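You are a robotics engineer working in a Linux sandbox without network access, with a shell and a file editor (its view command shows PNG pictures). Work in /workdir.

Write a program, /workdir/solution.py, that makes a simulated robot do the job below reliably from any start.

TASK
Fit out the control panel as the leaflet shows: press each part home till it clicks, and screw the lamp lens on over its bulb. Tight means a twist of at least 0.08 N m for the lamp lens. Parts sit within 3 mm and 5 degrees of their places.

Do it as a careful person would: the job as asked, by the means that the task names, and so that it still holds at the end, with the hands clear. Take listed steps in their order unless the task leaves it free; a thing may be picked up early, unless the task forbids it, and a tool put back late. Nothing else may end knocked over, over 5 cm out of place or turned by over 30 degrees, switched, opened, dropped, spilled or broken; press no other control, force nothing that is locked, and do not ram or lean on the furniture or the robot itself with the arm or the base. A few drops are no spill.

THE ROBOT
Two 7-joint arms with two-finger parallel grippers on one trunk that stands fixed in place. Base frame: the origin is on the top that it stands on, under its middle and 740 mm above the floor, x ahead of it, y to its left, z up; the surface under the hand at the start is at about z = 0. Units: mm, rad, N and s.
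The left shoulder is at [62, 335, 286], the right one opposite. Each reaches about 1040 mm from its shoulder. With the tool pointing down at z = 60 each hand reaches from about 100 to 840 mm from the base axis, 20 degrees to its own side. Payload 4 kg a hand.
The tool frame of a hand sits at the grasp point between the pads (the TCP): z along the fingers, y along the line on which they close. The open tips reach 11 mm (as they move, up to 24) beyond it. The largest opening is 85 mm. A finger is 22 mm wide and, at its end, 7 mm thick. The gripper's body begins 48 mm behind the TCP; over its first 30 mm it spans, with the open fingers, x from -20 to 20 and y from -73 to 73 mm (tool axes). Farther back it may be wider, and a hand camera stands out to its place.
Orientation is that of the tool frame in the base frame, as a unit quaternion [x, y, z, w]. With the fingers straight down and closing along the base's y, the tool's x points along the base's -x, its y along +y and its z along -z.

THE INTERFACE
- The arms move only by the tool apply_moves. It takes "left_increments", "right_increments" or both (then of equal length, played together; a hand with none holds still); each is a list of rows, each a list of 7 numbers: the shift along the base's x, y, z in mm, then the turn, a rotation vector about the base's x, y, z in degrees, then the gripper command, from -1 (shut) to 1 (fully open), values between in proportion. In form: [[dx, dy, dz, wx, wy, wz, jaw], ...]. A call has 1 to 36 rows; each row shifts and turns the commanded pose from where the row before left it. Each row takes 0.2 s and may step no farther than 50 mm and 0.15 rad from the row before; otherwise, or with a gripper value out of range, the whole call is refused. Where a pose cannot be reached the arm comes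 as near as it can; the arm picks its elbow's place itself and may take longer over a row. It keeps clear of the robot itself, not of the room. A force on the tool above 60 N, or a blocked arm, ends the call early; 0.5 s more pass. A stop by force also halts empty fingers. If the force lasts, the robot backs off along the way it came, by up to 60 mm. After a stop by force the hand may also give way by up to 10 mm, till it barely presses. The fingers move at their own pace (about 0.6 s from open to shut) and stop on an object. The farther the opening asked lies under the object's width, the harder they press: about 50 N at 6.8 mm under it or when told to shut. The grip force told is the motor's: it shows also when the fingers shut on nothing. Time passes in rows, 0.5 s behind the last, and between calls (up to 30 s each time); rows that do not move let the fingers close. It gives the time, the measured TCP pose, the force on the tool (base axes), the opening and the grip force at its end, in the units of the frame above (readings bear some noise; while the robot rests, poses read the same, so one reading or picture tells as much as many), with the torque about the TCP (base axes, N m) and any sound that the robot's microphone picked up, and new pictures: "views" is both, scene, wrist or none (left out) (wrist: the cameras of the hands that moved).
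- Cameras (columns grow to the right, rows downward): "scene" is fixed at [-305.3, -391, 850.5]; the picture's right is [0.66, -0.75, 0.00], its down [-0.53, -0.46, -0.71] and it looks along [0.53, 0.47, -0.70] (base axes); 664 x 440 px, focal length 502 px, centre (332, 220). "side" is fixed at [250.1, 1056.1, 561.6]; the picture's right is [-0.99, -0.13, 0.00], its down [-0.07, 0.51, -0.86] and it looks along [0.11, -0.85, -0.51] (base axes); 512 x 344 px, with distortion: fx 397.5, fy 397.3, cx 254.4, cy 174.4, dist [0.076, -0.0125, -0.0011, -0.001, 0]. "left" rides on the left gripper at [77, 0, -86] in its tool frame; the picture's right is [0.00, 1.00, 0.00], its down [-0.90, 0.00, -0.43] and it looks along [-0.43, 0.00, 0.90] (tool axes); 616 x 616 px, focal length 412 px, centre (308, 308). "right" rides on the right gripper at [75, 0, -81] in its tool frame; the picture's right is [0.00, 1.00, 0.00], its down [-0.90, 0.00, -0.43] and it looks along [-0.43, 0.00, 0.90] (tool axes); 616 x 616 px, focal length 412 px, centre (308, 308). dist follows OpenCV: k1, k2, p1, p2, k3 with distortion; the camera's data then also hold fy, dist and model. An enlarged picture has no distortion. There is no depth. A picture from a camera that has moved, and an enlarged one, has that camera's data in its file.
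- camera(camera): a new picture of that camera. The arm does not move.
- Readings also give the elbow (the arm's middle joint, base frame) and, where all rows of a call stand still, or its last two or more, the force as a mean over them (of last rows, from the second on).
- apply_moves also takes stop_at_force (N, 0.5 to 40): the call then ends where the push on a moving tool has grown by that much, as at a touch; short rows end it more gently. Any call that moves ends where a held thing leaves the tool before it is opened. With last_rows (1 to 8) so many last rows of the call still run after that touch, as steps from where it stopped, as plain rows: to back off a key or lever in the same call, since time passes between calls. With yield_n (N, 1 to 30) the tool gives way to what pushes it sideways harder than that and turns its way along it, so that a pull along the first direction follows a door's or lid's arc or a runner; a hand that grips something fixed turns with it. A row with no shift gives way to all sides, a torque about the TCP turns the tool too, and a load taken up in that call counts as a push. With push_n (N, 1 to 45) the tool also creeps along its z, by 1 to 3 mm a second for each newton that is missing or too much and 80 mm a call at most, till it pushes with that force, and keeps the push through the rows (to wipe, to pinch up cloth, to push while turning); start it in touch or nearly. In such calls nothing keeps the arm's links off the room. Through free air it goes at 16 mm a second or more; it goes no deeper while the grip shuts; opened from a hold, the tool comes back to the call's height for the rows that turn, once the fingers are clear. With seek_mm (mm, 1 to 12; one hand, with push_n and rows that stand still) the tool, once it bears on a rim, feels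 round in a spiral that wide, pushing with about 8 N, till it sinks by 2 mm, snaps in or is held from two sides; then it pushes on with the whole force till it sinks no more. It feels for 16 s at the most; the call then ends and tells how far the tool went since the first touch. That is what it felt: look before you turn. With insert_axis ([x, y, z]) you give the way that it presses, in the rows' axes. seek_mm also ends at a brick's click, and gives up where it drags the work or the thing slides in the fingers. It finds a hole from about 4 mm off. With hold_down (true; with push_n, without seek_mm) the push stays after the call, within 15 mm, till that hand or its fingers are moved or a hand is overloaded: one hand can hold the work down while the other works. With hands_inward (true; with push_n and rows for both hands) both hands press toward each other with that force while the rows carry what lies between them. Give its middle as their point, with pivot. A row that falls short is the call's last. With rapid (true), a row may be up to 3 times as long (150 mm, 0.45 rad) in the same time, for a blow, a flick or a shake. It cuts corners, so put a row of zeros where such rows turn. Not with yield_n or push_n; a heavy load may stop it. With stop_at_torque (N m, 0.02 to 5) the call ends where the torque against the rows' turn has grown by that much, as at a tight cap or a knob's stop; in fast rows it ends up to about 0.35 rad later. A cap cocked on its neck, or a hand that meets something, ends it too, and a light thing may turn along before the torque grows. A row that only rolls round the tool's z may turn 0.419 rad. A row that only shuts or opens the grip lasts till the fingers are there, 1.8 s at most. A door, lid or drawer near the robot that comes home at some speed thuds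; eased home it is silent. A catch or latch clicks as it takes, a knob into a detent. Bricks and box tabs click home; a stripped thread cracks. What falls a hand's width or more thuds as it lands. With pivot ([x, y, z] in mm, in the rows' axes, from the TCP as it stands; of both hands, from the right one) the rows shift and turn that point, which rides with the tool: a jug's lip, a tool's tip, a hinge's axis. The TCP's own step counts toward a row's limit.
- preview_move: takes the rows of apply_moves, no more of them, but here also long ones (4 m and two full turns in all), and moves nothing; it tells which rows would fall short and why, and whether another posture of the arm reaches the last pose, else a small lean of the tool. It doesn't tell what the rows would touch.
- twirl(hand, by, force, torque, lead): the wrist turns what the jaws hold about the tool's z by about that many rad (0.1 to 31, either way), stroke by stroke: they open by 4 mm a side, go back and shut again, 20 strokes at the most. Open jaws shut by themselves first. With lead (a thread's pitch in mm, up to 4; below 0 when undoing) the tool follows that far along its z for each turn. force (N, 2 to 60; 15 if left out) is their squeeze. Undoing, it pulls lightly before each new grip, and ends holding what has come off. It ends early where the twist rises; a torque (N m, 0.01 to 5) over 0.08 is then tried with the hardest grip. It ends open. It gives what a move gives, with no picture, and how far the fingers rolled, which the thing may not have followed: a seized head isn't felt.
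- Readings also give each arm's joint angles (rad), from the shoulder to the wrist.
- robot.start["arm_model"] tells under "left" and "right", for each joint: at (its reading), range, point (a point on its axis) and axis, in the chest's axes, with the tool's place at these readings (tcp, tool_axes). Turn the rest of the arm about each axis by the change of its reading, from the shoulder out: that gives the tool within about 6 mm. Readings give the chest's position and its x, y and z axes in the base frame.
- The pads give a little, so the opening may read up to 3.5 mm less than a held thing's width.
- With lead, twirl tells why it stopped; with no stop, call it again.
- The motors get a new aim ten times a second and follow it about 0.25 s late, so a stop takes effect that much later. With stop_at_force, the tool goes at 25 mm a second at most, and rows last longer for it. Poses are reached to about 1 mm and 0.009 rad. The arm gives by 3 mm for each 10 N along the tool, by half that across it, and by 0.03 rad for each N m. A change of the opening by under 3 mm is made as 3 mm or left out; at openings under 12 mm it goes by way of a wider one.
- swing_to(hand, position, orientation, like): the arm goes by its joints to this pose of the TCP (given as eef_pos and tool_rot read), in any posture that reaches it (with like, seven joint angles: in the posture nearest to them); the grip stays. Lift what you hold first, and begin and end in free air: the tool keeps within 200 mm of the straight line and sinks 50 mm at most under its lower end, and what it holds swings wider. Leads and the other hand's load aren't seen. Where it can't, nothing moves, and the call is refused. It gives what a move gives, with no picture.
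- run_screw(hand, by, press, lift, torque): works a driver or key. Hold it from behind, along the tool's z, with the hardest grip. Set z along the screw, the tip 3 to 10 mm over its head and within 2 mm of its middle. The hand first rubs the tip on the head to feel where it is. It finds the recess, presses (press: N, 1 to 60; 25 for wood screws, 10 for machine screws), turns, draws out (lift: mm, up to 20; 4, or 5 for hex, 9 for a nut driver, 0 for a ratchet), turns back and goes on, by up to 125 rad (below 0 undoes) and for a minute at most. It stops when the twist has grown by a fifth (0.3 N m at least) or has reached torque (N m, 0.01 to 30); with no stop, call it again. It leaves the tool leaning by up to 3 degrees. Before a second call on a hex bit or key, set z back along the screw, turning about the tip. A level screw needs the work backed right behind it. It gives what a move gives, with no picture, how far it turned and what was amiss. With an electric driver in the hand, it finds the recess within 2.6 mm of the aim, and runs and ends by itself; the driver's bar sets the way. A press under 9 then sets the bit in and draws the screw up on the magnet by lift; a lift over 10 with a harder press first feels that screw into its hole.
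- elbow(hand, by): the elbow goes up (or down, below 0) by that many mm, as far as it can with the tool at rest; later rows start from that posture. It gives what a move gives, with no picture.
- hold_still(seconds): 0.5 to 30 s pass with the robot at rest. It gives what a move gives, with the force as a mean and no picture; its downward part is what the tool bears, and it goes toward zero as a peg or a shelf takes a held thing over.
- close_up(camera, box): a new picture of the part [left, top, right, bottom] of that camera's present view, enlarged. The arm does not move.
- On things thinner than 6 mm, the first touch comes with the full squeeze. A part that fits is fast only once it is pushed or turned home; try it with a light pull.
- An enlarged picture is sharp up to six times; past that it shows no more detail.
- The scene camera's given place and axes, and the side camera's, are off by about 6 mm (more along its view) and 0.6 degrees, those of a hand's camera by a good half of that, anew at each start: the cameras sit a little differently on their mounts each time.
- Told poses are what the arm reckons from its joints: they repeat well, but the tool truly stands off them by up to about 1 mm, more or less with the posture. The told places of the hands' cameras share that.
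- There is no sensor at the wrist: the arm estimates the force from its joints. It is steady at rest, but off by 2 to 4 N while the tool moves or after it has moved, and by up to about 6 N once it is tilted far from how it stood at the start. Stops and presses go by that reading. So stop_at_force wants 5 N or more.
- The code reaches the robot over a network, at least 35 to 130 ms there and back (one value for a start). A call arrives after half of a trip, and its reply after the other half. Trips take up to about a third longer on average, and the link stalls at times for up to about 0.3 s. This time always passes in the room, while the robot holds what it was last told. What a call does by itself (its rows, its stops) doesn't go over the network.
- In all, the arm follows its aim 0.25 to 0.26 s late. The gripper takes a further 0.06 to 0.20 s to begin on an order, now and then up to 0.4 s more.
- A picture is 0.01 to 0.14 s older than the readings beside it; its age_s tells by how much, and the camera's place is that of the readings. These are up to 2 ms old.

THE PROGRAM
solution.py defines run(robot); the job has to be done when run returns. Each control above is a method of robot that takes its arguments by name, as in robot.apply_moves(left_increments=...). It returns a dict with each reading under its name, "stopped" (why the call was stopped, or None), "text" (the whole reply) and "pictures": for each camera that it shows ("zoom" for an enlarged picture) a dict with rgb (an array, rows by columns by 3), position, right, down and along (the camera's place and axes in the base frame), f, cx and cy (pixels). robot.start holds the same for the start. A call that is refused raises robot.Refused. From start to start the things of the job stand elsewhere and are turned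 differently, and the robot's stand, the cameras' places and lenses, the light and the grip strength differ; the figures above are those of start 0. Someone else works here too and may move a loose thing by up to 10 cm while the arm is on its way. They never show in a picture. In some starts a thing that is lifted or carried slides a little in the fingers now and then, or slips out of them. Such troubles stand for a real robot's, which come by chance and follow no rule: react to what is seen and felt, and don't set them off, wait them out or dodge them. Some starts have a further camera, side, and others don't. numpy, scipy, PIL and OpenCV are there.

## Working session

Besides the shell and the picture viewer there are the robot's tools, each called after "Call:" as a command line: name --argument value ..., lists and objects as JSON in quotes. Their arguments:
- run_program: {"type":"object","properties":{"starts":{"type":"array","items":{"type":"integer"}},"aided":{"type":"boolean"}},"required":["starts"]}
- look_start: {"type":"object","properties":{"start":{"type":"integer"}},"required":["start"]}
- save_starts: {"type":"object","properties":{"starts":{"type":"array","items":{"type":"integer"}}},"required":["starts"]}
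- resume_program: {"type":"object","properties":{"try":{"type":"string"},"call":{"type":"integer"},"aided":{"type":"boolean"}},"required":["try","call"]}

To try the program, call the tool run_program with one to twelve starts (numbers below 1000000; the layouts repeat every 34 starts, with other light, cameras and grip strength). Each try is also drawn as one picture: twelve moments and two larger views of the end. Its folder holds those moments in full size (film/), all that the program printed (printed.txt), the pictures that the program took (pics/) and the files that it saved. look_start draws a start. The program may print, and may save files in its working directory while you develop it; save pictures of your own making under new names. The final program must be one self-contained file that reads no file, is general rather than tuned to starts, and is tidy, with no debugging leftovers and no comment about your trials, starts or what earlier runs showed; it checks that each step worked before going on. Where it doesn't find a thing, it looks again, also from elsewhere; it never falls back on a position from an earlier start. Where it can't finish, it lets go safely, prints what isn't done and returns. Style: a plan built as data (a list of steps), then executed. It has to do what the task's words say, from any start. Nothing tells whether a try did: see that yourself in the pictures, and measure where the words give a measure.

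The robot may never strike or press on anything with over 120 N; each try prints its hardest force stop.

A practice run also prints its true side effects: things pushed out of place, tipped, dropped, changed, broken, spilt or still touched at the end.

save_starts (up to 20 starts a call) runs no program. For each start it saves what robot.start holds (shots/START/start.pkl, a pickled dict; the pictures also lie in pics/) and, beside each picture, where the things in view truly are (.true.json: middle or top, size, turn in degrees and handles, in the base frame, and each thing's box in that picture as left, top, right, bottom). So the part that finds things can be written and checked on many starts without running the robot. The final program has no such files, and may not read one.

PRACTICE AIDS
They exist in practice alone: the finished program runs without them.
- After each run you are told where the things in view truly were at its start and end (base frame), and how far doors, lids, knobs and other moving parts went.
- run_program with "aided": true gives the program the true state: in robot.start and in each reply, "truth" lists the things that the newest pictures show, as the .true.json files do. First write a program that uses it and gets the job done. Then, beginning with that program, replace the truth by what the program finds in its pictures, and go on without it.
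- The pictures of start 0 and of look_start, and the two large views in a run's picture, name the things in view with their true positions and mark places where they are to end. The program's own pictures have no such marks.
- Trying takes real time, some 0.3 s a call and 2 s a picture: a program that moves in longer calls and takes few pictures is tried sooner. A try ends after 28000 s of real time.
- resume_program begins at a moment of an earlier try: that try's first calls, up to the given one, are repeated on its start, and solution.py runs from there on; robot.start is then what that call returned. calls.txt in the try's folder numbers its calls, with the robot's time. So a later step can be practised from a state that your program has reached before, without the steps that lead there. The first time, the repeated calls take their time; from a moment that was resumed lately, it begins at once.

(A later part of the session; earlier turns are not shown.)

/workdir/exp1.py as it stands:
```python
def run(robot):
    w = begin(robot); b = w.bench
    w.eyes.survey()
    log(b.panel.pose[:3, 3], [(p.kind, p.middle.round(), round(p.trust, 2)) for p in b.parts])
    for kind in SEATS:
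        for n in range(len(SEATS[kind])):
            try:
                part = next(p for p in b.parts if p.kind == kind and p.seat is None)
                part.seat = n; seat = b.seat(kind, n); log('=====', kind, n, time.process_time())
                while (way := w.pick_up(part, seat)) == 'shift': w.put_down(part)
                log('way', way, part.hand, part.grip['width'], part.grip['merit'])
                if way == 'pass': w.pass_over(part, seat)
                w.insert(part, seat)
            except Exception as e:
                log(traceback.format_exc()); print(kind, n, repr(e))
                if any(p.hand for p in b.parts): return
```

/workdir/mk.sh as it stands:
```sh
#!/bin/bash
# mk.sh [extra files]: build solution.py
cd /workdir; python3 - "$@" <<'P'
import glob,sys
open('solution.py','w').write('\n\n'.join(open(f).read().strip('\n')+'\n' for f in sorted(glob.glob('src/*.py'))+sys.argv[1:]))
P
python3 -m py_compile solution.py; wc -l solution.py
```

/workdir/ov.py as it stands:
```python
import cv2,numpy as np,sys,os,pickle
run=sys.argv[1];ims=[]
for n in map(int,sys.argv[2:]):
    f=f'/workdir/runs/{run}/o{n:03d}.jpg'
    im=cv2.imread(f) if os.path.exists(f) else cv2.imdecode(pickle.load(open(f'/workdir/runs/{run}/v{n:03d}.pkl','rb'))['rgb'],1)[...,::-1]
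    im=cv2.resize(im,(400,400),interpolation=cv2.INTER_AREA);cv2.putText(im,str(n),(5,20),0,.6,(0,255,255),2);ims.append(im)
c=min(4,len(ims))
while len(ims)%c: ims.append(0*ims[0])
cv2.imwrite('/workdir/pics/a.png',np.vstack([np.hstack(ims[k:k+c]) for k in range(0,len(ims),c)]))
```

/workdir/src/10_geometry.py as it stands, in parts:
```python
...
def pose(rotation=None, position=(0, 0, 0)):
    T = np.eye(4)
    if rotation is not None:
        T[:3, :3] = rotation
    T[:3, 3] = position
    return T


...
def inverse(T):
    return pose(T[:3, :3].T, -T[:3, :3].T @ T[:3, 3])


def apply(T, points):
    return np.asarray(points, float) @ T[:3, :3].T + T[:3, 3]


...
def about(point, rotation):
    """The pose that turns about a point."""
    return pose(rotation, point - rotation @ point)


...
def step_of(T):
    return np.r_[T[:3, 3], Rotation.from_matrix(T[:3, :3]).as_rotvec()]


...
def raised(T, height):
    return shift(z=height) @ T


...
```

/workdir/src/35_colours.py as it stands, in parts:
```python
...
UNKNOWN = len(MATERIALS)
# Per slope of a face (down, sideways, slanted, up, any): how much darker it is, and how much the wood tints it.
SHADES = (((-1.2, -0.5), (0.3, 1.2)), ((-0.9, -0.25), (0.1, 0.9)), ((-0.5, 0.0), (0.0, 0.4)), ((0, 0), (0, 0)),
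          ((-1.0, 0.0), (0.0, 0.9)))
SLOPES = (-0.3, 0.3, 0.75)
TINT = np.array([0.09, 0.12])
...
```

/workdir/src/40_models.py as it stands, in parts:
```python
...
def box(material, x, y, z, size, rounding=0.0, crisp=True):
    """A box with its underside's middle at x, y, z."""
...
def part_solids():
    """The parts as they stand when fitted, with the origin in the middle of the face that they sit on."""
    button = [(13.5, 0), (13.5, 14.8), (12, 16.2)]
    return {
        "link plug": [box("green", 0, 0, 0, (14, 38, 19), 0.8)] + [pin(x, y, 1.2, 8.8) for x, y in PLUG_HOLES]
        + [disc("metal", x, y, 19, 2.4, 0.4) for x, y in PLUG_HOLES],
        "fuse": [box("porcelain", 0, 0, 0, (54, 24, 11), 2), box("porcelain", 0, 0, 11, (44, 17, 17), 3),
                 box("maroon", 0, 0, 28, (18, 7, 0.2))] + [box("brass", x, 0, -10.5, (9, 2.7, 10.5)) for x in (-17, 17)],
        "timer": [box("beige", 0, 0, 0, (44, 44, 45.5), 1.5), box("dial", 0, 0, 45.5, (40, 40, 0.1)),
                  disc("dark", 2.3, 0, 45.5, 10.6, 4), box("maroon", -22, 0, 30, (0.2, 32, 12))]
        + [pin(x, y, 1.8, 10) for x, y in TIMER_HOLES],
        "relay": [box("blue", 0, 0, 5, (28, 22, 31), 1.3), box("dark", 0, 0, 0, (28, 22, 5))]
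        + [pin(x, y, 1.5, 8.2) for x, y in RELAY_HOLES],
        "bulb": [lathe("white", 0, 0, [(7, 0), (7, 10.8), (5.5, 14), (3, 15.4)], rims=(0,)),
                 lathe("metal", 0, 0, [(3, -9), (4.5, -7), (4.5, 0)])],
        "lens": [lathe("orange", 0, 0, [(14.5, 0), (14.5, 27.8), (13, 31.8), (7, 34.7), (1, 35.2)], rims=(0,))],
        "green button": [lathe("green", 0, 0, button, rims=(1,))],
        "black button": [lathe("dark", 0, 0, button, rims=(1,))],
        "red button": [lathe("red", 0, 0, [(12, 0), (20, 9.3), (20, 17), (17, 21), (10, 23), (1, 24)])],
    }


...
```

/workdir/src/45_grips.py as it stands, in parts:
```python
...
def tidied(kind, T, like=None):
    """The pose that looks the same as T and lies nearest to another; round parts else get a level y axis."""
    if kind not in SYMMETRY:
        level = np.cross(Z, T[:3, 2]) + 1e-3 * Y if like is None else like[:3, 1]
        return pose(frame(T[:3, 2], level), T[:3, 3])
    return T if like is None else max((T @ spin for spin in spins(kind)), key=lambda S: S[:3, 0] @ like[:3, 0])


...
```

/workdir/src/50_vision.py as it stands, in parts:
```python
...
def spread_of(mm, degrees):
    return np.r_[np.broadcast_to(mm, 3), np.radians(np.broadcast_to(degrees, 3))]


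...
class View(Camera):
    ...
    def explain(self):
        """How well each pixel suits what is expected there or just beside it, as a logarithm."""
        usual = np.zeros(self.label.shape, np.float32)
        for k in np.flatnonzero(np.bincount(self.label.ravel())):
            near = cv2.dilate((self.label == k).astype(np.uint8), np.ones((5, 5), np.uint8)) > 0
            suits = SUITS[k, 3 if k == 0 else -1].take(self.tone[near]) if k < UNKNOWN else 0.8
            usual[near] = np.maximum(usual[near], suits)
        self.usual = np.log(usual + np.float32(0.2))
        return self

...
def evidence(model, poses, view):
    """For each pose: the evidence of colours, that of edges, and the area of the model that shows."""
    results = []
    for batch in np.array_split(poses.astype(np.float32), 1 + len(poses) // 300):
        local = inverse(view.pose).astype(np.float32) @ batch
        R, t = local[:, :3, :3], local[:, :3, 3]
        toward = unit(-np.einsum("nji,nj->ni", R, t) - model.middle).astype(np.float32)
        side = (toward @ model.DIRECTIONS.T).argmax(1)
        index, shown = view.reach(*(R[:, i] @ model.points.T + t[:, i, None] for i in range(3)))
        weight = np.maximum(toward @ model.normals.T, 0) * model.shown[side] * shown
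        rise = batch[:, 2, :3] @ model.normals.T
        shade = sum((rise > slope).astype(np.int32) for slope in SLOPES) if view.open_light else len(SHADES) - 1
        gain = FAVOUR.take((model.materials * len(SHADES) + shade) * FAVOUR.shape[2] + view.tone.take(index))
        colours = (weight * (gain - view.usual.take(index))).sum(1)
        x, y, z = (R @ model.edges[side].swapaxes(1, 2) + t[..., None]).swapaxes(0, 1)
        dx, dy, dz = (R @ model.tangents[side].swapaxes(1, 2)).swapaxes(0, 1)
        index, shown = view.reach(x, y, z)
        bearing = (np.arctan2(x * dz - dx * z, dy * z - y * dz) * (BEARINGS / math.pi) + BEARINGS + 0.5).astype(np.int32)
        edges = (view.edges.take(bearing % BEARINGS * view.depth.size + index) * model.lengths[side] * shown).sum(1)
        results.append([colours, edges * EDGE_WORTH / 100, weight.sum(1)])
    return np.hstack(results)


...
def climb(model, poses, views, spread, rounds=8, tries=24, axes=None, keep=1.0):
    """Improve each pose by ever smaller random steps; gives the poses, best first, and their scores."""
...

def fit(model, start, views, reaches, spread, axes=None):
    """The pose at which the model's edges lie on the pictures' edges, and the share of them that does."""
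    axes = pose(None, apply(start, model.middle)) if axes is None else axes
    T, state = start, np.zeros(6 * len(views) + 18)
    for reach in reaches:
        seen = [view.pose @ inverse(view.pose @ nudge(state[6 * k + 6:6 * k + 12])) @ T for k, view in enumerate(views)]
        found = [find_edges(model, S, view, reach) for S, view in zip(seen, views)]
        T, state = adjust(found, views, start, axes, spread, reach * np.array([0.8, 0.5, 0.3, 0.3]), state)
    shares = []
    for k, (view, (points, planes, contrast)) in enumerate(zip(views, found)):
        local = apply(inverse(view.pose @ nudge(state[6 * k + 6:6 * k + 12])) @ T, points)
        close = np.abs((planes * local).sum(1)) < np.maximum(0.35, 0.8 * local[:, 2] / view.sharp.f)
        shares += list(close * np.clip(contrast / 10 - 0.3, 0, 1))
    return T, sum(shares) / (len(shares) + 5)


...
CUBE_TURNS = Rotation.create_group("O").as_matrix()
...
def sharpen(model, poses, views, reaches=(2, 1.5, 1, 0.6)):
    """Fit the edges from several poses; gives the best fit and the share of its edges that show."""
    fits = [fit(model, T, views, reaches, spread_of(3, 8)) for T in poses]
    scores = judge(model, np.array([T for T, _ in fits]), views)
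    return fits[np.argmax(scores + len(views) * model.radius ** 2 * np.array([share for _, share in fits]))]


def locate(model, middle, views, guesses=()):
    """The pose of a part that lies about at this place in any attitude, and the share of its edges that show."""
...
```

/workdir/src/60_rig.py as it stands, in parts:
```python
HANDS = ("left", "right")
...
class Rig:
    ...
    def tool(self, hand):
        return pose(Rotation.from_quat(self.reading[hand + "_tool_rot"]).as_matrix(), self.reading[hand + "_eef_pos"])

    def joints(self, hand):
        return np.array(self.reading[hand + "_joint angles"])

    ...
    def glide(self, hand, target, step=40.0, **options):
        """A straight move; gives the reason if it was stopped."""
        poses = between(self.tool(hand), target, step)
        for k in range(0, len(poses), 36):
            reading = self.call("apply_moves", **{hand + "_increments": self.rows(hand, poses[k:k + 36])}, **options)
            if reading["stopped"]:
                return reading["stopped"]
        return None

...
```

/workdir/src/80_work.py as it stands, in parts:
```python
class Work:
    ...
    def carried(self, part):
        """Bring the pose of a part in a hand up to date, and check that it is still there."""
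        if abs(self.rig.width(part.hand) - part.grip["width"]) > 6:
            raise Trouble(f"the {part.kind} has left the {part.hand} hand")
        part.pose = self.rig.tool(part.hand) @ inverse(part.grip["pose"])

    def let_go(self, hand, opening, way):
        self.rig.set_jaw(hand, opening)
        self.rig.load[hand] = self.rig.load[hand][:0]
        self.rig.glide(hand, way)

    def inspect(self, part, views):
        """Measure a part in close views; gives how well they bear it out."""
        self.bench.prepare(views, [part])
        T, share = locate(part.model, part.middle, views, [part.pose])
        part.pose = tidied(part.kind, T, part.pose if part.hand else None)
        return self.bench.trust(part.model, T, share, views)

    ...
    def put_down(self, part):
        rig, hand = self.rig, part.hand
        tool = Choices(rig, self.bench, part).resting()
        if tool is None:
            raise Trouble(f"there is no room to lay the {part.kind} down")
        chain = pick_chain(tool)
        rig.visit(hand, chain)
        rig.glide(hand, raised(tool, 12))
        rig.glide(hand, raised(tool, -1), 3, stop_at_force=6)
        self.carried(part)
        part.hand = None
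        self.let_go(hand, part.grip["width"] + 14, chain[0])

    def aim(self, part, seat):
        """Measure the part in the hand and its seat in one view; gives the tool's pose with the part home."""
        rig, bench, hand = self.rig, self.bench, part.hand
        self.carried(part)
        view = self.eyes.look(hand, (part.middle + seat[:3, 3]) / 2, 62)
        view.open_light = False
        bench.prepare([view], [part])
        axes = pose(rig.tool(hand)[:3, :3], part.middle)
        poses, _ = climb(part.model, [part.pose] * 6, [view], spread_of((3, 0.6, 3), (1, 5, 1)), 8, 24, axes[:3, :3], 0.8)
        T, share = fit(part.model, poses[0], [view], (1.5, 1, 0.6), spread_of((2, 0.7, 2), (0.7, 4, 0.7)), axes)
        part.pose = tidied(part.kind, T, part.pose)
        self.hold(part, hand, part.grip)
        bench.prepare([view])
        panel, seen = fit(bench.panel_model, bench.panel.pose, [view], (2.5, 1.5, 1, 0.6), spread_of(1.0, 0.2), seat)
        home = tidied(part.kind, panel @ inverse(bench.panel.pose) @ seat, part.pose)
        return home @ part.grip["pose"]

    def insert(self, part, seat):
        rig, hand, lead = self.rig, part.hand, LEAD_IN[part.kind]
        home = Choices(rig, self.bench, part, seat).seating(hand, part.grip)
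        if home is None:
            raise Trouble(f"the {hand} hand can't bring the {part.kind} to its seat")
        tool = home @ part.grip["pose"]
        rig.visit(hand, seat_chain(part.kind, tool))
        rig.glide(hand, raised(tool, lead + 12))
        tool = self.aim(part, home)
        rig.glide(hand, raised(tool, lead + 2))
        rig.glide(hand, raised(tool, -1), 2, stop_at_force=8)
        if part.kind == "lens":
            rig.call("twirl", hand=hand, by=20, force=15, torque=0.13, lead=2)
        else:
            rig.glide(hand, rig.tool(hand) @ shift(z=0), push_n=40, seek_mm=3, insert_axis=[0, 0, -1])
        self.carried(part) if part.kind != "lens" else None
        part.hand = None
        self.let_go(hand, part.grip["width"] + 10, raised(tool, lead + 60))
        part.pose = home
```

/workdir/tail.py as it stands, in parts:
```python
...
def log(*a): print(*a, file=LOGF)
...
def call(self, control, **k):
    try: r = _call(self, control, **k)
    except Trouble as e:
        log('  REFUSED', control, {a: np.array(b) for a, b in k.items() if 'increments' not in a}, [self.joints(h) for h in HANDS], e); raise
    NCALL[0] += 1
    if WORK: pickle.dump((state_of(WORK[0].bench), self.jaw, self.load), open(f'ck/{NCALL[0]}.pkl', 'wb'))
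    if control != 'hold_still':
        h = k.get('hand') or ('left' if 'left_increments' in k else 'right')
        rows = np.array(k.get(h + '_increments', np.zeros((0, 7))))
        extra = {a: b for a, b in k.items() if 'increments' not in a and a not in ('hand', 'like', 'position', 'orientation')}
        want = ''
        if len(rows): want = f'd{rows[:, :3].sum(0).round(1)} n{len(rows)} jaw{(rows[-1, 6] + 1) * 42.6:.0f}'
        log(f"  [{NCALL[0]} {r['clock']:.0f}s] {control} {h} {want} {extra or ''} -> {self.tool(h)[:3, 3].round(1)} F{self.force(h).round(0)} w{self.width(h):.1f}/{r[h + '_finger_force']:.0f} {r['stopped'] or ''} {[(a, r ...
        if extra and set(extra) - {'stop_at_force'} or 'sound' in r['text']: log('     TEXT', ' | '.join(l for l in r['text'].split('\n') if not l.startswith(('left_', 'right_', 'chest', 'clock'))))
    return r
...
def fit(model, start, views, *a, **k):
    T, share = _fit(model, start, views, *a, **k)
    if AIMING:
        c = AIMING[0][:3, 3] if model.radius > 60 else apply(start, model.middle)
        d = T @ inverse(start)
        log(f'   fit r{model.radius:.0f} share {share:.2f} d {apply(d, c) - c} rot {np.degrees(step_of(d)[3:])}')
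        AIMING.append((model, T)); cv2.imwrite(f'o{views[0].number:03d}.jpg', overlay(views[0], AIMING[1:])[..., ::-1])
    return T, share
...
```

View /workdir/pics/a.png

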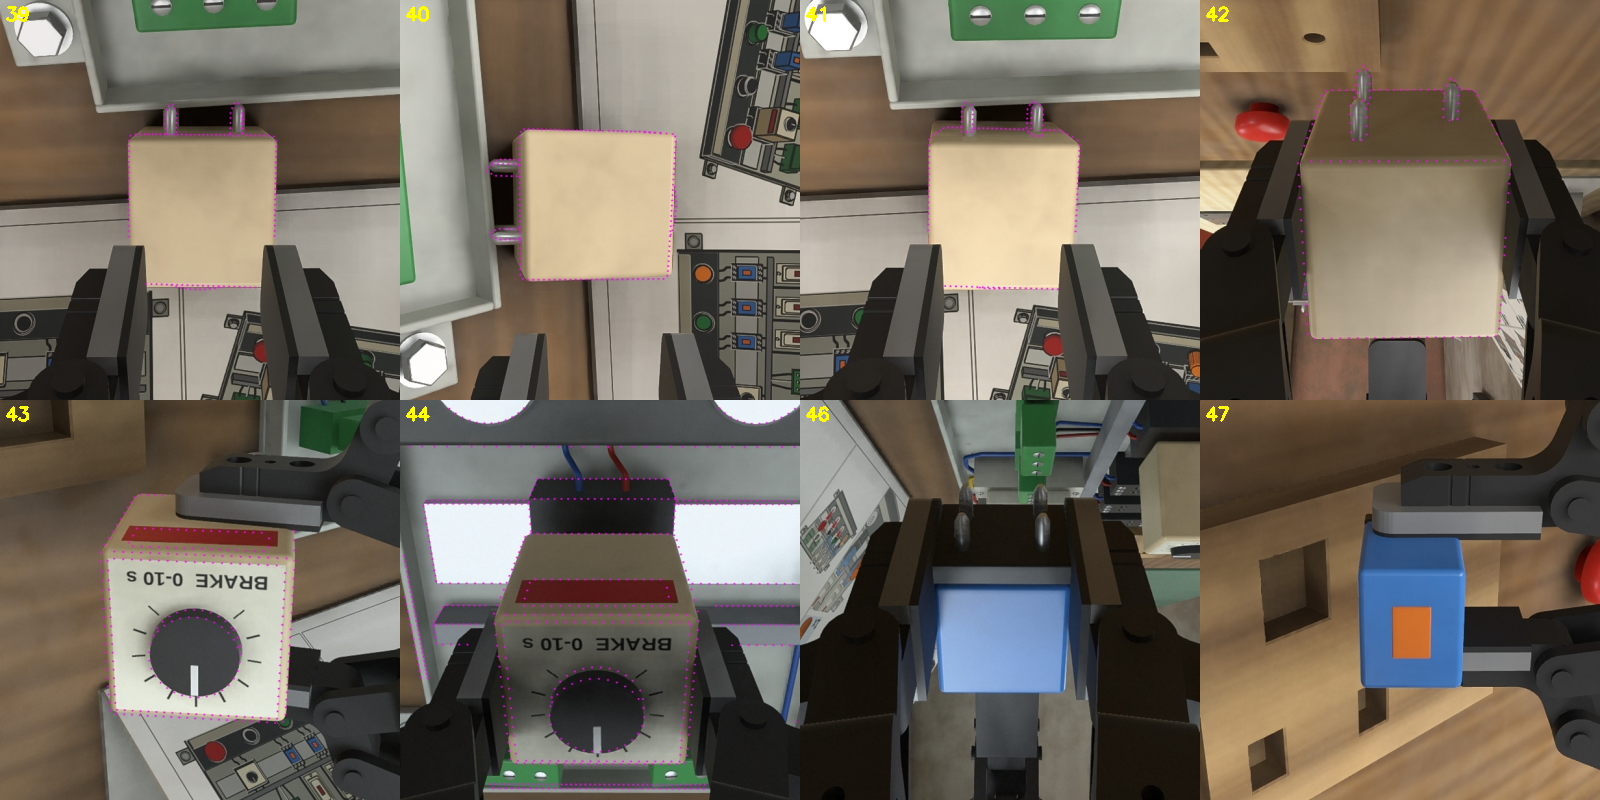

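```bash
cd /workdir && python3 - <<'E'
p='/workdir/src/35_colours.py';s=open(p).read()
s=s.replace('''# Per slope of a face (down, sideways, slanted, up, any): how much darker it is, and how much the wood tints it.''','''# Per slope of a face (down, sideways, slanted, up, any, any in a hand): how much darker it is, and how much
# the wood tints it.''')
s=s.replace('''          ((-1.0, 0.0), (0.0, 0.9)))
''','''          ((-1.0, 0.0), (0.0, 0.9)), ((-2.0, 0.7), (0.0, 1.4)))
UP, ANY_SLOPE, IN_HAND = 3, 4, 5
''')
open(p,'w').write(s)
p='/workdir/src/50_vision.py';s=open(p).read()
s=s.replace('SUITS[k, 3 if k == 0 else -1].take(self.tone[near]) if k < UNKNOWN else 0.8','SUITS[k, ANY_SLOPE if k else UP].take(self.tone[near]) if k < UNKNOWN else 0.8')
s=s.replace('''        self.usual = np.log(usual + np.float32(0.2))''','''        self.usual = np.log((usual if self.open_light else 0 * usual + 0.15) + np.float32(0.2))''')
s=s.replace('if view.open_light else len(SHADES) - 1','if view.open_light else IN_HAND')
s=s.replace('''def fit(model, start, views, reaches, spread, axes=None):
    """The pose at which the model's edges lie on the pictures' edges, and the share of them that does."""
    axes = pose(None, apply(start, model.middle)) if axes is None else axes
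    T, state = start, np.zeros(6 * len(views) + 18)
''','''def fit(model, start, views, reaches, spread, axes=None, guess=None):
    """The pose near start at which the model's edges lie on the pictures' edges, and the share of them that does."""
    axes = pose(None, apply(start, model.middle)) if axes is None else axes
    T = start if guess is None else guess
    state = np.r_[step_of(inverse(axes) @ T @ inverse(start) @ axes), np.zeros(6 * len(views) + 12)]
''')
s+='''

def lookalikes(model):
    """The turns of a part about its middle that leave the bulk of it where it is."""
    return [about(model.middle, R) for R in CUBE_TURNS if np.abs(np.abs(R) @ model.size - model.size).max() < 2.5]


def track(model, T, views, axes, spread):
    """Follow a part that is expected at the pose T, give or take the spread; gives its pose and share of edges."""
    axes = pose(axes, apply(T, model.middle))
    poses, _ = climb(model, [T] * 6, views, 2 * spread, 8, 24, axes[:3, :3], 0.8)
    fits = [fit(model, T, views, (1.5, 1, 0.7, 0.6), spread, axes, guess) for guess in (T, poses[0])]
    return fits[fits[1][1] > fits[0][1] + 0.04]
'''
s=s.replace("fits[fits[1][1] > fits[0][1] + 0.04]","fits[int(fits[1][1] > fits[0][1] + 0.04)]")
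open(p,'w').write(s)
p='/workdir/src/40_models.py';s=open(p).read()
s=s.replace('''box("dark", 0, 0, 0, (28, 22, 5))]
        + [pin''','''box("dark", 0, 0, 0, (28, 22, 5)),
                  box("orange", 0, 0, 36, (12, 8, 0.1))]
        + [pin''')
s=s.replace('(0.2, 32, 12)','(0.2, 36, 12)')
open(p,'w').write(s)
p='/workdir/src/80_work.py';s=open(p).read()
s=s.replace('''        T, share = locate(part.model, part.middle, views, [part.pose])
''','''        if part.hand:
            T, share = track(part.model, part.pose, views, self.rig.tool(part.hand)[:3, :3], spread_of((2, 1, 2), (2, 4, 2)))
            if part.kind == "timer":
                T, share = sharpen(part.model, [T @ turned for turned in lookalikes(part.model)], views, (1.5, 0.7))
        else:
            T, share = locate(part.model, part.middle, views, [part.pose])
''')
old=s[s.index('        axes = pose(rig.tool(hand)[:3, :3], part.middle)'):s.index('        part.pose = tidied(part.kind, T, part.pose)\n        self.hold')]
s=s.replace(old,'''        T, share = track(part.model, part.pose, [view], rig.tool(hand)[:3, :3], spread_of((1.5, 0.7, 1.5), (1, 1.5, 1)))
''')
old=s[s.index('        rig.glide(hand, raised(tool, -1), 2, stop_at_force=8)'):s.index('        part.hand = None\n        self.let_go(hand, part.grip["width"] + 10')]
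s=s.replace(old,'''        rig.glide(hand, raised(tool, -3), 2, stop_at_force=8 if part.kind == "lens" else 14)
        if part.kind == "lens":
            rig.call("twirl", hand=hand, by=20, force=15, torque=0.13, lead=2)
        else:
            if rig.tool(hand)[2, 3] - tool[2, 3] > lead - 1.5:
                rig.glide(hand, rig.tool(hand), push_n=40, seek_mm=4, insert_axis=[0, 0, -1])
            rig.glide(hand, rig.tool(hand), push_n=45, insert_axis=[0, 0, -1])
            self.carried(part)
''')
open(p,'w').write(s)
p='/workdir/tail.py';s=open(p).read()
s=s.replace("""'allow a turn' not in a and 'mean force' not in a]""","""'allow a turn' not in a and 'mean force' not in a and 'stopped' not in a]""")
s=s.replace("""{r['stopped'] or ''}""","""{(r['stopped'] or '')[:90]}""")
s=s.replace("""if extra and set(extra) - {'stop_at_force'} or 'sound' in r['text']:""","""if control == 'twirl':""")
s=s.replace("""log('  REFUSED', control, {a: np.array(b) for a, b in k.items() if 'increments' not in a}, [self.joints(h) for h in HANDS], e)""","""log('  REFUSED', control, k.get('hand'), np.array(k.get('like', 0)), [self.joints(h) for h in HANDS], str(e)[-60:])""")
open(p,'w').write(s)
E
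./mk.sh tail.py exp1.py
```

```text
1949 solution.py
```

Call:
run_program --starts '[0,28,5]' --aided true

```text
start 0: the program ran to its end; ended at 858 s after 462 calls; force stops 0; side effects: none; picture: runs/012_start0/film.png
truly, at the start (base frame, mm): porcelain fuse middle [413.0, 554.0, 12.0], turned 123.0 degrees; porcelain fuse middle [343.0, 365.0, 12.0], turned -103.0 degrees; porcelain fuse middle [103.0, 153.0, 12.0], turned -21.0 degrees; link plug middle [453.0, 594.0, 7.0], turned 174.0 degrees; link plug middle [216.0, 383.0, 7.0], turned -153.0 degrees; blue relay middle [169.0, 120.0, 11.0], turned -109.0 degrees; blue relay middle [163.0, -100.0, 11.0], turned 33.0 degrees; blue relay middle [140.0, 7.0, 11.0], turned -145.0 degrees; brake timer middle [461.0, 53.0, 29.0], turned -4.0 degrees; pilot bulb middle [317.0, -9.0, 7.0], turned -18.0 degrees; lamp lens middle [494.0, 404.0, 15.0], turned -157.0 degrees; green button head middle [209.0, -39.0, 8.0], turned 46.0 degrees; black button head middle [111.0, -223.0, 8.0], turned -9.0 degrees; red button head middle [301.0, -313.0, 12.0], turned -109.0 degrees; fuse holder middle [285.0, 490.0, 9.0], turned -90.0 degrees; leaflet middle [581.0, 143.0, 133.0], turned -90.0 degrees
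truly, at the end (base frame, mm): porcelain fuse middle [388.0, 305.0, 40.0], turned 90.0 degrees; porcelain fuse middle [388.0, 253.0, 35.0], turned 90.0 degrees; porcelain fuse middle [388.0, 201.0, 39.0], turned -90.0 degrees; link plug middle [388.0, 132.0, 35.0], turned 90.0 degrees; link plug middle [388.0, 62.0, 34.0], turned 90.0 degrees; blue relay middle [310.0, 249.0, 45.0], turned -90.0 degrees; blue relay middle [310.0, 193.0, 46.0], turned 90.0 degrees; blue relay middle [310.0, 305.0, 45.0], turned -90.0 degrees; brake timer middle [461.0, 53.0, 29.0], turned -4.0 degrees; pilot bulb middle [244.0, 302.0, 44.0], turned -150.0 degrees; lamp lens middle [244.0, 302.0, 47.0], turned 161.0 degrees; green button head middle [244.0, 222.0, 40.0], turned 61.0 degrees; black button head middle [244.0, 142.0, 38.0], turned 125.0 degrees; red button head middle [244.0, 62.0, 42.0], turned -88.0 degrees; relay holder middle [330.0, -130.0, 9.0], turned -90.0 degrees; leaflet middle [581.0, 143.0, 133.0], turned -90.0 degrees
timer 0 Trouble("the timer isn't where it was")

start 28: the program ran to its end; ended at 267 s after 160 calls; force stops 0; side effects: none; picture: runs/012_start28/film.png
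truly, at the start (base frame, mm): porcelain fuse middle [158.0, 373.0, 12.0], turned 128.0 degrees; porcelain fuse middle [422.0, 294.0, 12.0], turned -157.0 degrees; porcelain fuse middle [256.0, 516.0, 12.0], turned -55.0 degrees; link plug middle [383.0, 467.0, 7.0], turned 28.0 degrees; link plug middle [388.0, 377.0, 7.0], turned 67.0 degrees; blue relay middle [453.0, 88.0, 18.0], turned 0.0 degrees; blue relay middle [282.0, -369.0, 11.0], turned 151.0 degrees; blue relay middle [387.0, -108.0, 17.0], turned -106.0 degrees; brake timer middle [34.0, -214.0, 22.0], turned 145.0 degrees; lamp lens middle [152.0, 305.0, 15.0], turned 7.0 degrees; green button head middle [342.0, -117.0, 8.0], turned -125.0 degrees; black button head middle [458.0, -144.0, 8.0], turned 163.0 degrees; red button head middle [201.0, -138.0, 12.0], turned 151.0 degrees; leaflet middle [597.0, 145.0, 133.0], turned -85.0 degrees; relay holder middle [330.0, -230.0, 9.0], turned -90.0 degrees; fuse holder middle [285.0, 390.0, 9.0], turned -90.0 degrees
truly, at the end (base frame, mm): porcelain fuse middle [158.0, 374.0, 12.0], turned 128.0 degrees; porcelain fuse middle [388.0, 205.0, 35.0], turned 90.0 degrees; porcelain fuse middle [256.0, 516.0, 12.0], turned -55.0 degrees; link plug middle [388.0, -38.0, 31.0], turned 90.0 degrees; link plug middle [388.0, 32.0, 34.0], turned 90.0 degrees; blue relay middle [453.0, 88.0, 18.0], turned 0.0 degrees; blue relay middle [282.0, -369.0, 11.0], turned 151.0 degrees; blue relay middle [387.0, -108.0, 17.0], turned -106.0 degrees; brake timer middle [34.0, -214.0, 22.0], turned 145.0 degrees; lamp lens middle [152.0, 305.0, 15.0], turned 7.0 degrees; green button head middle [342.0, -117.0, 8.0], turned -125.0 degrees; black button head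 middle [458.0, -144.0, 8.0], turned 163.0 degrees; red button head middle [201.0, -138.0, 12.0], turned 151.0 degrees; fuse holder middle [285.0, 390.0, 9.0], turned -90.0 degrees; leaflet middle [597.0, 145.0, 133.0], turned -85.0 degrees
fuse 1 Trouble('the fuse has left the right hand')

start 5: the program ran to its end; ended at 232 s after 128 calls; force stops 0; side effects: cp fuse2 is still touched; picture: runs/012_start5/film.png
truly, at the start (base frame, mm): porcelain fuse middle [350.0, 208.0, 12.0], turned -114.0 degrees; porcelain fuse middle [343.0, -31.0, 12.0], turned -110.0 degrees; porcelain fuse middle [67.0, -81.0, 12.0], turned -148.0 degrees; link plug middle [160.0, -134.0, 7.0], turned 28.0 degrees; link plug middle [471.0, 61.0, 7.0], turned -32.0 degrees; blue relay middle [207.0, -401.0, 17.0], turned -95.0 degrees; blue relay middle [303.0, -250.0, 19.0], turned 153.0 degrees; blue relay middle [169.0, -464.0, 11.0], turned -97.0 degrees; brake timer middle [293.0, -681.0, 22.0], turned 3.0 degrees; pilot bulb middle [500.0, -592.0, 7.0], turned -119.0 degrees; lamp lens middle [275.0, -35.0, 15.0], turned -154.0 degrees; green button head middle [148.0, -359.0, 8.0], turned 103.0 degrees; black button head middle [105.0, -619.0, 8.0], turned 22.0 degrees; red button head middle [47.0, -509.0, 12.0], turned 10.0 degrees; relay holder middle [330.0, -530.0, 9.0], turned -90.0 degrees; leaflet middle [598.0, -255.0, 133.0], turned -93.0 degrees
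truly, at the end (base frame, mm): porcelain fuse middle [350.0, 208.0, 12.0], turned -114.0 degrees; porcelain fuse middle [350.0, -34.0, 12.0], turned -109.0 degrees; porcelain fuse middle [67.0, -81.0, 12.0], turned -148.0 degrees; link plug middle [388.0, -268.0, 35.0], turned 90.0 degrees; link plug middle [388.0, -338.0, 34.0], turned 90.0 degrees; blue relay middle [207.0, -401.0, 17.0], turned -95.0 degrees; blue relay middle [303.0, -250.0, 19.0], turned 153.0 degrees; blue relay middle [169.0, -464.0, 11.0], turned -97.0 degrees; brake timer middle [293.0, -681.0, 22.0], turned 3.0 degrees; pilot bulb middle [500.0, -592.0, 7.0], turned -119.0 degrees; lamp lens middle [275.0, -35.0, 15.0], turned -154.0 degrees; green button head middle [148.0, -359.0, 8.0], turned 103.0 degrees; black button head middle [105.0, -619.0, 8.0], turned 22.0 degrees; red button head middle [47.0, -509.0, 12.0], turned 10.0 degrees; fuse holder middle [285.0, 90.0, 9.0], turned -90.0 degrees; leaflet middle [598.0, -255.0, 133.0], turned -93.0 degrees
fuse 0 Trouble('the fuse has left the right hand')
```

```bash
cd /workdir && sed -n '/===== link plug 0/,$p' runs/012_start0/log.txt | grep "=====\|inspect\|aim\|stop_at_force': \(8\|14\)\|TEXT\|push_n\|way\|Trouble\|twirl" | sed "s/the force on the tool changed by as much as was asked.*//; s/apply_moves //; s/'insert_axis': \[0, 0, -1\]//" | cut -c1-260; grep -c REFUSED runs/012_start*/log.txt
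```

```text
===== link plug 0 32.825278157
  inspect link plug views [19] trust 1.45 middle [453.7 596.5   6.2] moved [-1.1 -0.  -0.4] axis 2.5 turned 2.5 up [ 1.   -0.01 -0.04]
way pass left 38.0 0.5545794895318107
  inspect link plug views [20, 21] trust 1.08 middle [400.5 283.5 102.5] moved [-0.  -1.1  0.5] axis 1.4 turned 1.5 up [0.69 0.   0.73]
  aim link plug: in hand [-1.02  1.46 18.04] was [-0.61  0.46 17.61] target [387.88 132.84  50.55] turn [-1.15 -0.21  0.15]
  [90 182s] right d[ -0.1   0.8 -14.2] n8 jaw0 {'stop_at_force': 14} -> [387.8 134.   57. ] F[-2.  2. -0.] w14.0/50 stopped in row 8 (right hand): 
  [91 183s] right d[0. 0. 0.] n1 jaw0 {'push_n': 45, } -> [387.7 134.1  57. ] F[-4. -1. 10.] w14.0/50  
===== link plug 1 34.875063438
  inspect link plug views [23] trust 1.43 middle [213.2 385.1   6.8] moved [-1.9 -0.2  1.3] axis 1.7 turned 1.7 up [ 1.   -0.    0.03]
way pass right 38.0 0.31891946300925467
  inspect link plug views [24, 25] trust 1.04 middle [260.7 322.4 105.5] moved [ 0.3  0.4 -0. ] axis 2.4 turned 2.4 up [ 0.81 -0.01  0.58]
  REFUSED swing_to left [ 1.02  0.54  0.49  1.87 -0.33  0.82 -1.93] [array([ 1.42, -0.1 ,  1.59,  2.06, -0.35,  0.9 , -1.95]), array([ 0.5 ,  0.79, -0.76,  2.05,  0.05, -0.32, -2.52])] swing_to was refused: it found no way there; nothing moved
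  REFUSED swing_to left [ 1.22  0.22  1.04  1.97 -0.34  0.86 -1.94] [array([ 1.42, -0.1 ,  1.59,  2.06, -0.35,  0.9 , -1.95]), array([ 0.5 ,  0.79, -0.76,  2.05,  0.05, -0.32, -2.52])] swing_to was refused: it found no way there; nothing moved
  aim link plug: in hand [-0.42  0.32 16.83] was [-0.81  0.15 17.38] target [388.46  61.77  50.25] turn [-0.95 -0.39  0.58]
  [124 235s] left d[  0.2  -0.2 -13.9] n7 jaw0 {'stop_at_force': 14} -> [388.   62.7  56. ] F[-0.  0.  2.] w14.0/50 stopped in row 7 (left hand): 
  [125 236s] left d[0. 0. 0.] n1 jaw0 {'push_n': 45, } -> [388.1  62.6  56. ] F[-3.  5. 16.] w14.0/50  
===== fuse 0 36.90778707
  inspect fuse views [27] trust 1.37 middle [409.5 557.7  10.8] moved [-1.2 -0.5  0.3] axis 2.5 turned 2.5 up [-0.    0.98 -0.18]
way pass left 54.0 0.6546531968814576
  REFUSED swing_to left [ 1.74 -0.5   2.11  2.28 -0.92  0.71 -1.45] [array([ 1.68, -0.79,  1.92,  2.11, -1.57, -0.2 , -1.87]), array([ 0.5 ,  0.79, -0.76,  2.05,  0.05, -0.32, -2.52])] swing_to was refused: it found no way there; nothing moved
  inspect fuse views [28, 29] trust 1.15 middle [404.2 281.5 116.5] moved [ 0.6 -0.8  0.1] axis 0.7 turned 0.8 up [-0.18  0.7   0.69]
  aim fuse: in hand [-1.81  0.73 27.92] was [-1.47  0.57 27.28] target [382.96 304.51  66.7 ] turn [-0.24 -0.04  0.15]
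  [161 293s] right d[  0.1  -0.1 -15.3] n8 jaw0 {'stop_at_force': 14} -> [383.  304.9  72.1] F[0. 0. 2.] w18.0/50 stopped in row 8 (right hand): 
  [162 294s] right d[0. 0. 0.] n1 jaw0 {'push_n': 45, } -> [383.  304.9  72.1] F[-2. -3.  9.] w18.0/50  
===== fuse 1 39.791754974
  inspect fuse views [31] trust 1.31 middle [343.1 359.   11. ] moved [-0.1  0.4  0.5] axis 2.0 turned 2.0 up [-0.    0.99 -0.17]
way pass left 54.0 0.6546531968814576
  inspect fuse views [32, 33] trust 1.11 middle [400.9 280.7 116.9] moved [ 0.3 -1.6 -0.4] axis 0.1 turned 0.2 up [0.   0.7  0.71]
  aim fuse: in hand [ 0.1   1.03 25.05] was [-0.39  0.7  24.8 ] target [388.4  252.68  64.18] turn [-0.54  0.26  0.17]
  [192 342s] right d[  0.4   0.3 -15.3] n8 jaw0 {'stop_at_force': 14} -> [389.6 252.8  69.7] F[ 1. -2. 13.] w18.0/50  
  [193 343s] right d[0. 0. 0.] n1 jaw0 {'push_n': 45, } -> [389.4 253.   65.9] F[-0. -4. 18.] w18.0/50  [('heard', 'snap')]
===== fuse 2 42.736067875
  inspect fuse views [35] trust 1.20 middle [108.6 152.3  11.2] moved [-0.5  2.   0.3] axis 0.6 turned 0.6 up [-0.   -0.99 -0.16]
way pass right 54.0 0.6546531968814576
  inspect fuse views [36, 37] trust 0.85 middle [399.4 -57.7 117.5] moved [-0.4 -1.5  0.1] axis 2.4 turned 2.4 up [-0.01 -0.73  0.68]
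  aim fuse: in hand [ 0.94  0.32 24.55] was [ 0.09  0.29 24.26] target [387.61 200.02  63.85] turn [-0.22  1.38 -0.27]
  [223 395s] left d[ -0.4  -0.6 -14.6] n8 jaw0 {'stop_at_force': 14} -> [387.8 199.9  68. ] F[-1.  1.  2.] w18.0/49 stopped in row 8 (left hand): 
  [224 396s] left d[0. 0. 0.] n1 jaw0 {'push_n': 45, } -> [387.9 199.8  68. ] F[-5.  1. 18.] w18.0/50  
===== timer 0 45.281181313
  inspect timer views [39] trust 0.71 middle [468.5  52.9  33.2] moved [4.4 1.4 2.7] axis 88.6 turned 136.3 up [ 0.58 -0.82 -0.02]
  inspect timer views [39, 40] trust 0.37 middle [473.4  54.6  30.4] moved [ 4.9  1.7 -2.9] axis 96.9 turned 98.3 up [ 0.24  0.14 -0.96]
    while (way := w.pick_up(part, seat)) == 'shift': w.put_down(part)
    raise Trouble(f"the {part.kind} isn't where it was")
<run_path>.Trouble: the timer isn't where it was
===== relay 0 46.851186453
  inspect relay views [41] trust 1.31 middle [134.6   1.9   9.4] moved [ 0.1 -0.4 -0.3] axis 0.4 turned 1.5 up [-0.  1.  0.]
way pass right 28.0 0.7939125638299667
  inspect relay views [42, 43] trust 0.83 middle [400.5 -53.4 114. ] moved [ 0.2 -1.7  1.5] axis 2.4 turned 2.5 up [0.03 0.7  0.71]
  aim relay: in hand [-0.75  0.59 24.96] was [-0.01  0.75 24.34] target [310.51 304.07  71.2 ] turn [ 0.71  1.98 -0.12]
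  [264 467s] left d[  0.1  -0.5 -12.9] n7 jaw0 {'stop_at_force': 14} -> [310.4 304.4  76.2] F[ 0. -0.  2.] w22.0/50 stopped in row 6 (left hand): 
  [265 468s] left d[0. 0. 0.] n1 jaw0 {'push_n': 45, } -> [310.5 304.6  75.7] F[-2.  4. 19.] w22.0/50  
===== relay 1 49.135504244
  inspect relay views [45] trust 1.29 middle [168.3 112.4   9.8] moved [ 0.8 -0.   0.1] axis 1.0 turned 1.5 up [0.   1.   0.02]
way pass right 28.0 0.7939125638299667
  inspect relay views [46, 47] trust 0.74 middle [400.4 -52.5 113. ] moved [ 0.4 -1.   0.9] axis 2.2 turned 2.2 up [0.03 0.69 0.72]
  aim relay: in hand [-0.5   0.28 26.37] was [ 0.06 -0.08 25.87] target [310.25 247.97  72.66] turn [ 0.75  0.9  -0.23]
  [295 513s] left d[  0.3   0.2 -12.7] n7 jaw0 {'stop_at_force': 14} -> [310.5 248.3  78.1] F[-1.  1.  2.] w22.0/50 stopped in row 6 (left hand): 
  [296 514s] left d[0. 0. 0.] n1 jaw0 {'push_n': 45, } -> [310.7 248.5  77.3] F[-4.  2. 19.] w22.0/50  
===== relay 2 51.170794769
  inspect relay views [49] trust 1.26 middle [168.1 -96.8  10.8] moved [-0.8  1.3  0.2] axis 1.3 turned 1.6 up [-0.    1.    0.01]
way pass left 28.0 0.7939125638299667
  REFUSED swing_to left [ 0.5   0.66  0.    2.06  1.55 -0.68  2.52] [array([ 0.34, -0.09,  0.11,  2.33,  0.63,  0.47,  2.25]), array([-0.81,  0.85, -1.16,  2.15, -0.08,  0.44, -1.63])] swing_to was refused: it found no way there; nothing moved
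  inspect relay views [50, 51] trust 0.98 middle [400.7 -97.5 114.5] moved [ 1.1 -0.5 -0.5] axis 0.3 turned 0.7 up [0.01 0.7  0.72]
  aim relay: in hand [-0.11  1.37 25.88] was [ 0.64  0.47 24.16] target [310.24 193.06  71.69] turn [-0.56  0.36  0.24]
  [329 572s] right d[ -0.3   0.8 -12.1] n7 jaw0 {'stop_at_force': 14} -> [310.2 193.5  77.8] F[-0.  1.  1.] w22.0/50 stopped in row 7 (right hand): 
  [330 573s] right d[0. 0. 0.] n1 jaw0 {'push_n': 45, } -> [310.2 193.5  77.8] F[-2. -0.  9.] w22.0/50  
===== bulb 0 53.646372506
  inspect bulb views [53] trust 1.32 middle [313.1  -8.    7.9] moved [-0.3 -0.   0.1] axis 18.5 turned 18.5 up [-1.   -0.    0.01]
way pass left 9.0 0.3251037951733726
  inspect bulb views [54, 55] trust 1.10 middle [ 400.4 -105.5  115.9] moved [ 0.8 -2.4 -0.1] axis 0.7 turned 0.7 up [-0.71  0.01  0.71]
  aim bulb: in hand [-0.56  0.86 17.87] was [-0.52  0.57 18.14] target [244.33 302.11  63.5 ] turn [ 0.14 -0.16  0.  ]
  [363 634s] right d[  0.   -0.1 -13.6] n7 jaw0 {'stop_at_force': 14} -> [243.6 303.5  67.3] F[-2.  0. 10.] w14.0/50  
  [364 635s] right d[0. 0. 0.] n1 jaw0 {'push_n': 45, } -> [243.6 303.6  67.1] F[-3. -3. 19.] w14.0/50  
===== lens 0 57.81605083
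  inspect lens views [57] trust 1.47 middle [494.6 403.5  14.2] moved [-0.9  0.1 -0. ] axis 0.8 turned 0.8 up [-1.  0.  0.]
way pass left 29.0 0.50282196186948
  inspect lens views [58, 59] trust 0.94 middle [400.3 199.6 118.6] moved [0.2 1.2 0.8] axis 1.6 turned 1.6 up [-0.79  0.01  0.61]
  aim lens: in hand [-0.8   0.99 16.89] was [-0.35  0.28 16.24] target [243.59 300.02  61.45] turn [ 0.02 -0.76  0.11]
  [397 694s] right d[  0.1  -0.4 -32.6] n17 jaw0 {'stop_at_force': 8} -> [243.9 302.   65.9] F[ 2.  4. -3.] w28.8/49 stopped in row 14 (right hand): 
  [398 760s] twirl right  {'by': 20, 'force': 15, 'torque': 0.13, 'lead': 2} -> [243.7 302.5  64.9] F[ 1.  1. -0.] w42.8/0  [('fingers rolled', 17.628), ('strokes', 6)]
     TEXT fingers rolled: 17.628 | strokes: 6
===== green button 0 60.644972942
  inspect green button views [61] trust 1.48 middle [208.2 -39.3   8.1] moved [-1.7  1.3  1. ] axis 1.1 turned 1.1 up [-0. -0.  1.]
way fit right 27.0 0.5929270612815711
  aim green button: in hand [ 0.46  0.67 19.02] was [ 0.6  -0.29 18.58] target [243.64 222.42  56.29] turn [-0.28  0.11 -0.  ]
  [415 785s] right d[  0.    0.3 -12.7] n7 jaw0 {'stop_at_force': 14} -> [244.  222.5  58. ] F[-0. -2.  8.] w26.5/50  
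  [416 785s] right d[0. 0. 0.] n1 jaw0 {'push_n': 45, } -> [244.  222.5  57.8] F[-2. -6. 18.] w26.5/49  
===== black button 0 62.44964273
  inspect black button views [63] trust 1.21 middle [ 111.2 -223.3    8.7] moved [-0.5  0.9  0.5] axis 0.4 turned 0.4 up [-0.01 -0.    1.  ]
way fit left 27.0 0.5103103630798288
  aim black button: in hand [-0.42  0.39 23.21] was [ 0.7  -0.5  21.69] target [241.86 136.86  60.61] turn [0.53 0.15 0.  ]
  [434 818s] left d[  0.8  -0.1 -13. ] n7 jaw0 {'stop_at_force': 14} -> [241.9 136.7  60.1] F[-3.  1. 11.] w26.8/50  
  [435 819s] left d[0. 0. 0.] n1 jaw0 {'push_n': 45, } -> [241.3 136.9  59.2] F[-4.  2. 27.] w26.8/50  [('heard', 'snap')]
===== red button 0 64.218579472
  inspect red button views [65] trust 1.50 middle [ 300.9 -314.4   12.4] moved [-1.1 -1.  -1.5] axis 3.0 turned 3.0 up [-0.  0.  1.]
way fit right 40.0 0.5153882032022076
  aim red button: in hand [-1.36  1.2  18.08] was [-0.06 -0.38 17.31] target [249.5   62.11  58.49] turn [-0.61 -0.38  0.12]
  [455 855s] right d[  0.3   0.1 -13.2] n7 jaw0 {'stop_at_force': 14} -> [248.8  62.3  60. ] F[ 1. -1.  9.] w40.0/49  
  [456 856s] right d[0. 0. 0.] n1 jaw0 {'push_n': 45, } -> [248.7  62.1  58.9] F[-1. -3. 21.] w40.0/50  [('heard', 'snap')]
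runs/012_start0/log.txt:4
runs/012_start28/log.txt:0
runs/012_start5/log.txt:0
```

```bash
cd /workdir && for s in 28 5; do grep -B14 -m1 Traceback runs/012_start$s/log.txt | cut -c1-220; done; grep REFUSED runs/012_start*/log.txt | sed 's/array//g' | cut -c1-220
```

```text
  [148 247s] apply_moves right d[0. 0. 0.] n1 jaw0 {'push_n': 45, 'insert_axis': [0, 0, -1]} -> [388.5 204.6  65.9] F[-1. -5. 15.] w18.1/59  [('heard', 'snap')]
  [149 249s] apply_moves right d[0. 0. 0.] n1 jaw27  -> [388.4 204.4  65.8] F[-0.  0. -0.] w26.7/0  
  [150 250s] apply_moves right d[ 0.   0.1 69.5] n2 jaw27  -> [388.1 205.2 125.8] F[-0.  1.  0.] w26.7/0  
===== fuse 1 39.547194456
  [151 253s] swing_to right   -> [353.1 284.  393.5] F[1. 0. 0.] w26.7/0  
  [152 256s] swing_to right   -> [297.4 454.2 364.7] F[0. 0. 0.] w26.7/0  
  [153 260s] swing_to right   -> [181.7 344.7  91.9] F[-0. -1.  0.] w26.7/0  
  view 31 right [154. 378.  11.]
  inspect fuse views [31] trust 1.27 middle [155.8 379.4  11.5] moved [1.3 1.9 0.1] axis 0.4 turned 0.9 up [ 0.   -0.99 -0.15]
  [156 262s] apply_moves right d[-1.8  3.   0.2] n1 jaw27  -> [180.3 347.6  91.6] F[-1. -1.  0.] w26.7/0  
  [157 263s] apply_moves right d[0. 0. 0.] n1 jaw66  -> [179.9 347.4  92. ] F[-0. -2. -1.] w65.6/0  
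  [158 265s] apply_moves right d[-10.5  14.1 -43.7] n2 jaw66  -> [168.7 361.6  48.4] F[-0. -1.  1.] w65.6/0  
  [159 266s] apply_moves right d[ -4.9   7.2 -23.3] n5 jaw66 {'stop_at_force': 10} -> [168.8 361.3  48.9] F[-0. -1. -0.] w65.6/0  [('right hand out of reach, approached as far as the arm can', "row 1 (row 1: the arm woul
  [160 267s] apply_moves right d[0. 0. 0.] n1 jaw0  -> [168.9 361.5  48.4] F[ 0. -1.  0.] w0.0/47  
Traceback (most recent call last):
===== fuse 0 38.282601865
  [121 224s] apply_moves right d[-46.3 304.4 -21.8] n8 jaw24  -> [342.6 -32.3  92.8] F[-1. -1. -0.] w23.6/0  
  view 27 right [342. -36.  11.]
  inspect fuse views [27] trust 1.29 middle [342.  -36.1  12.2] moved [0.4 0.2 1.1] axis 1.5 turned 1.5 up [ 0.    0.99 -0.16]
  [124 227s] apply_moves right d[-0.8 -1.8 -0.3] n1 jaw24  -> [342.3 -35.2  93. ] F[-1.  1.  0.] w23.6/0  
  [125 228s] apply_moves right d[0. 0. 0.] n1 jaw70  -> [342.4 -35.2  93.1] F[-1.  1.  0.] w70.0/0  
  [126 229s] apply_moves right d[  2.5   7.4 -44.7] n2 jaw70  -> [346.  -26.2  55.5] F[-2. -6. 14.] w70.0/0  
  [127 230s] apply_moves right d[  0.3   2.1 -31.7] n7 jaw70 {'stop_at_force': 10} -> [347.5 -23.8  49.3] F[-2. -1. -1.] w70.0/0 stopped in row 4 (right hand): the force on the tool changed by as much as was asked (hand 
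  [128 232s] apply_moves right d[0. 0. 0.] n1 jaw0  -> [348.4 -23.8  49.9] F[ 1. -1.  2.] w0.0/34  
Traceback (most recent call last):
runs/012_start0/log.txt:  REFUSED swing_to left [ 1.02  0.54  0.49  1.87 -0.33  0.82 -1.93] [([ 1.42, -0.1 ,  1.59,  2.06, -0.35,  0.9 , -1.95]), ([ 0.5 ,  0.79, -0.76,  2.05,  0.05, -0.32, -2.52])] swing_to was refused:
runs/012_start0/log.txt:  REFUSED swing_to left [ 1.22  0.22  1.04  1.97 -0.34  0.86 -1.94] [([ 1.42, -0.1 ,  1.59,  2.06, -0.35,  0.9 , -1.95]), ([ 0.5 ,  0.79, -0.76,  2.05,  0.05, -0.32, -2.52])] swing_to was refused:
runs/012_start0/log.txt:  REFUSED swing_to left [ 1.74 -0.5   2.11  2.28 -0.92  0.71 -1.45] [([ 1.68, -0.79,  1.92,  2.11, -1.57, -0.2 , -1.87]), ([ 0.5 ,  0.79, -0.76,  2.05,  0.05, -0.32, -2.52])] swing_to was refused:
runs/012_start0/log.txt:  REFUSED swing_to left [ 0.5   0.66  0.    2.06  1.55 -0.68  2.52] [([ 0.34, -0.09,  0.11,  2.33,  0.63,  0.47,  2.25]), ([-0.81,  0.85, -1.16,  2.15, -0.08,  0.44, -1.63])] swing_to was refused:
```

```bash
cd /workdir && grep "out of reach" runs/012_start28/log.txt | cut -c140-900; grep -m1 "^\[.*relay" runs/012_start5/log.txt | cut -c1-900; python3 ov.py 012_start5 27; cp pics/a.png pics/b.png; python3 ov.py 012_start0 54 55 56 58 59 60 64 66;python3 - <<'E'
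import cv2,numpy as np
a=cv2.imread('/workdir/pics/a.png');b=cv2.imread('/workdir/pics/b.png');a[400:,1200:]=b;cv2.imwrite('/workdir/pics/a.png',a)
E
```

```text
hand out of reach, approached as far as the arm can', "row 1 (row 1: the arm would meet the robot's body; short by 5.0 mm and 0.0 rad)")]
[ 320.22 -220.09   -0.04] [('red button', array([  47., -509.,   12.]), 1.48), ('green button', array([ 148., -359.,    7.]), 1.46), ('lens', array([276., -35.,  15.]), 1.43), ('link plug', array([ 162., -137.,    7.]), 1.31), ('link plug', array([470.,  57.,   8.]), 1.28), ('relay', array([ 169., -471.,   10.]), 1.21), ('relay', array([ 297., -246.,   17.]), 1.18), ('relay', array([ 210., -407.,   15.]), 1.17), ('fuse', array([342., -36.,  11.]), 1.26), ('fuse', array([348., 203.,  11.]), 1.26), ('fuse', array([ 63., -84.,  12.]), 1.16), ('timer', array([ 296., -681.,   22.]), 1.04), ('bulb', array([ 503., -589.,    7.]), 1.2), ('black button', array([ 105., -619.,    8.]), 1.04)]
```

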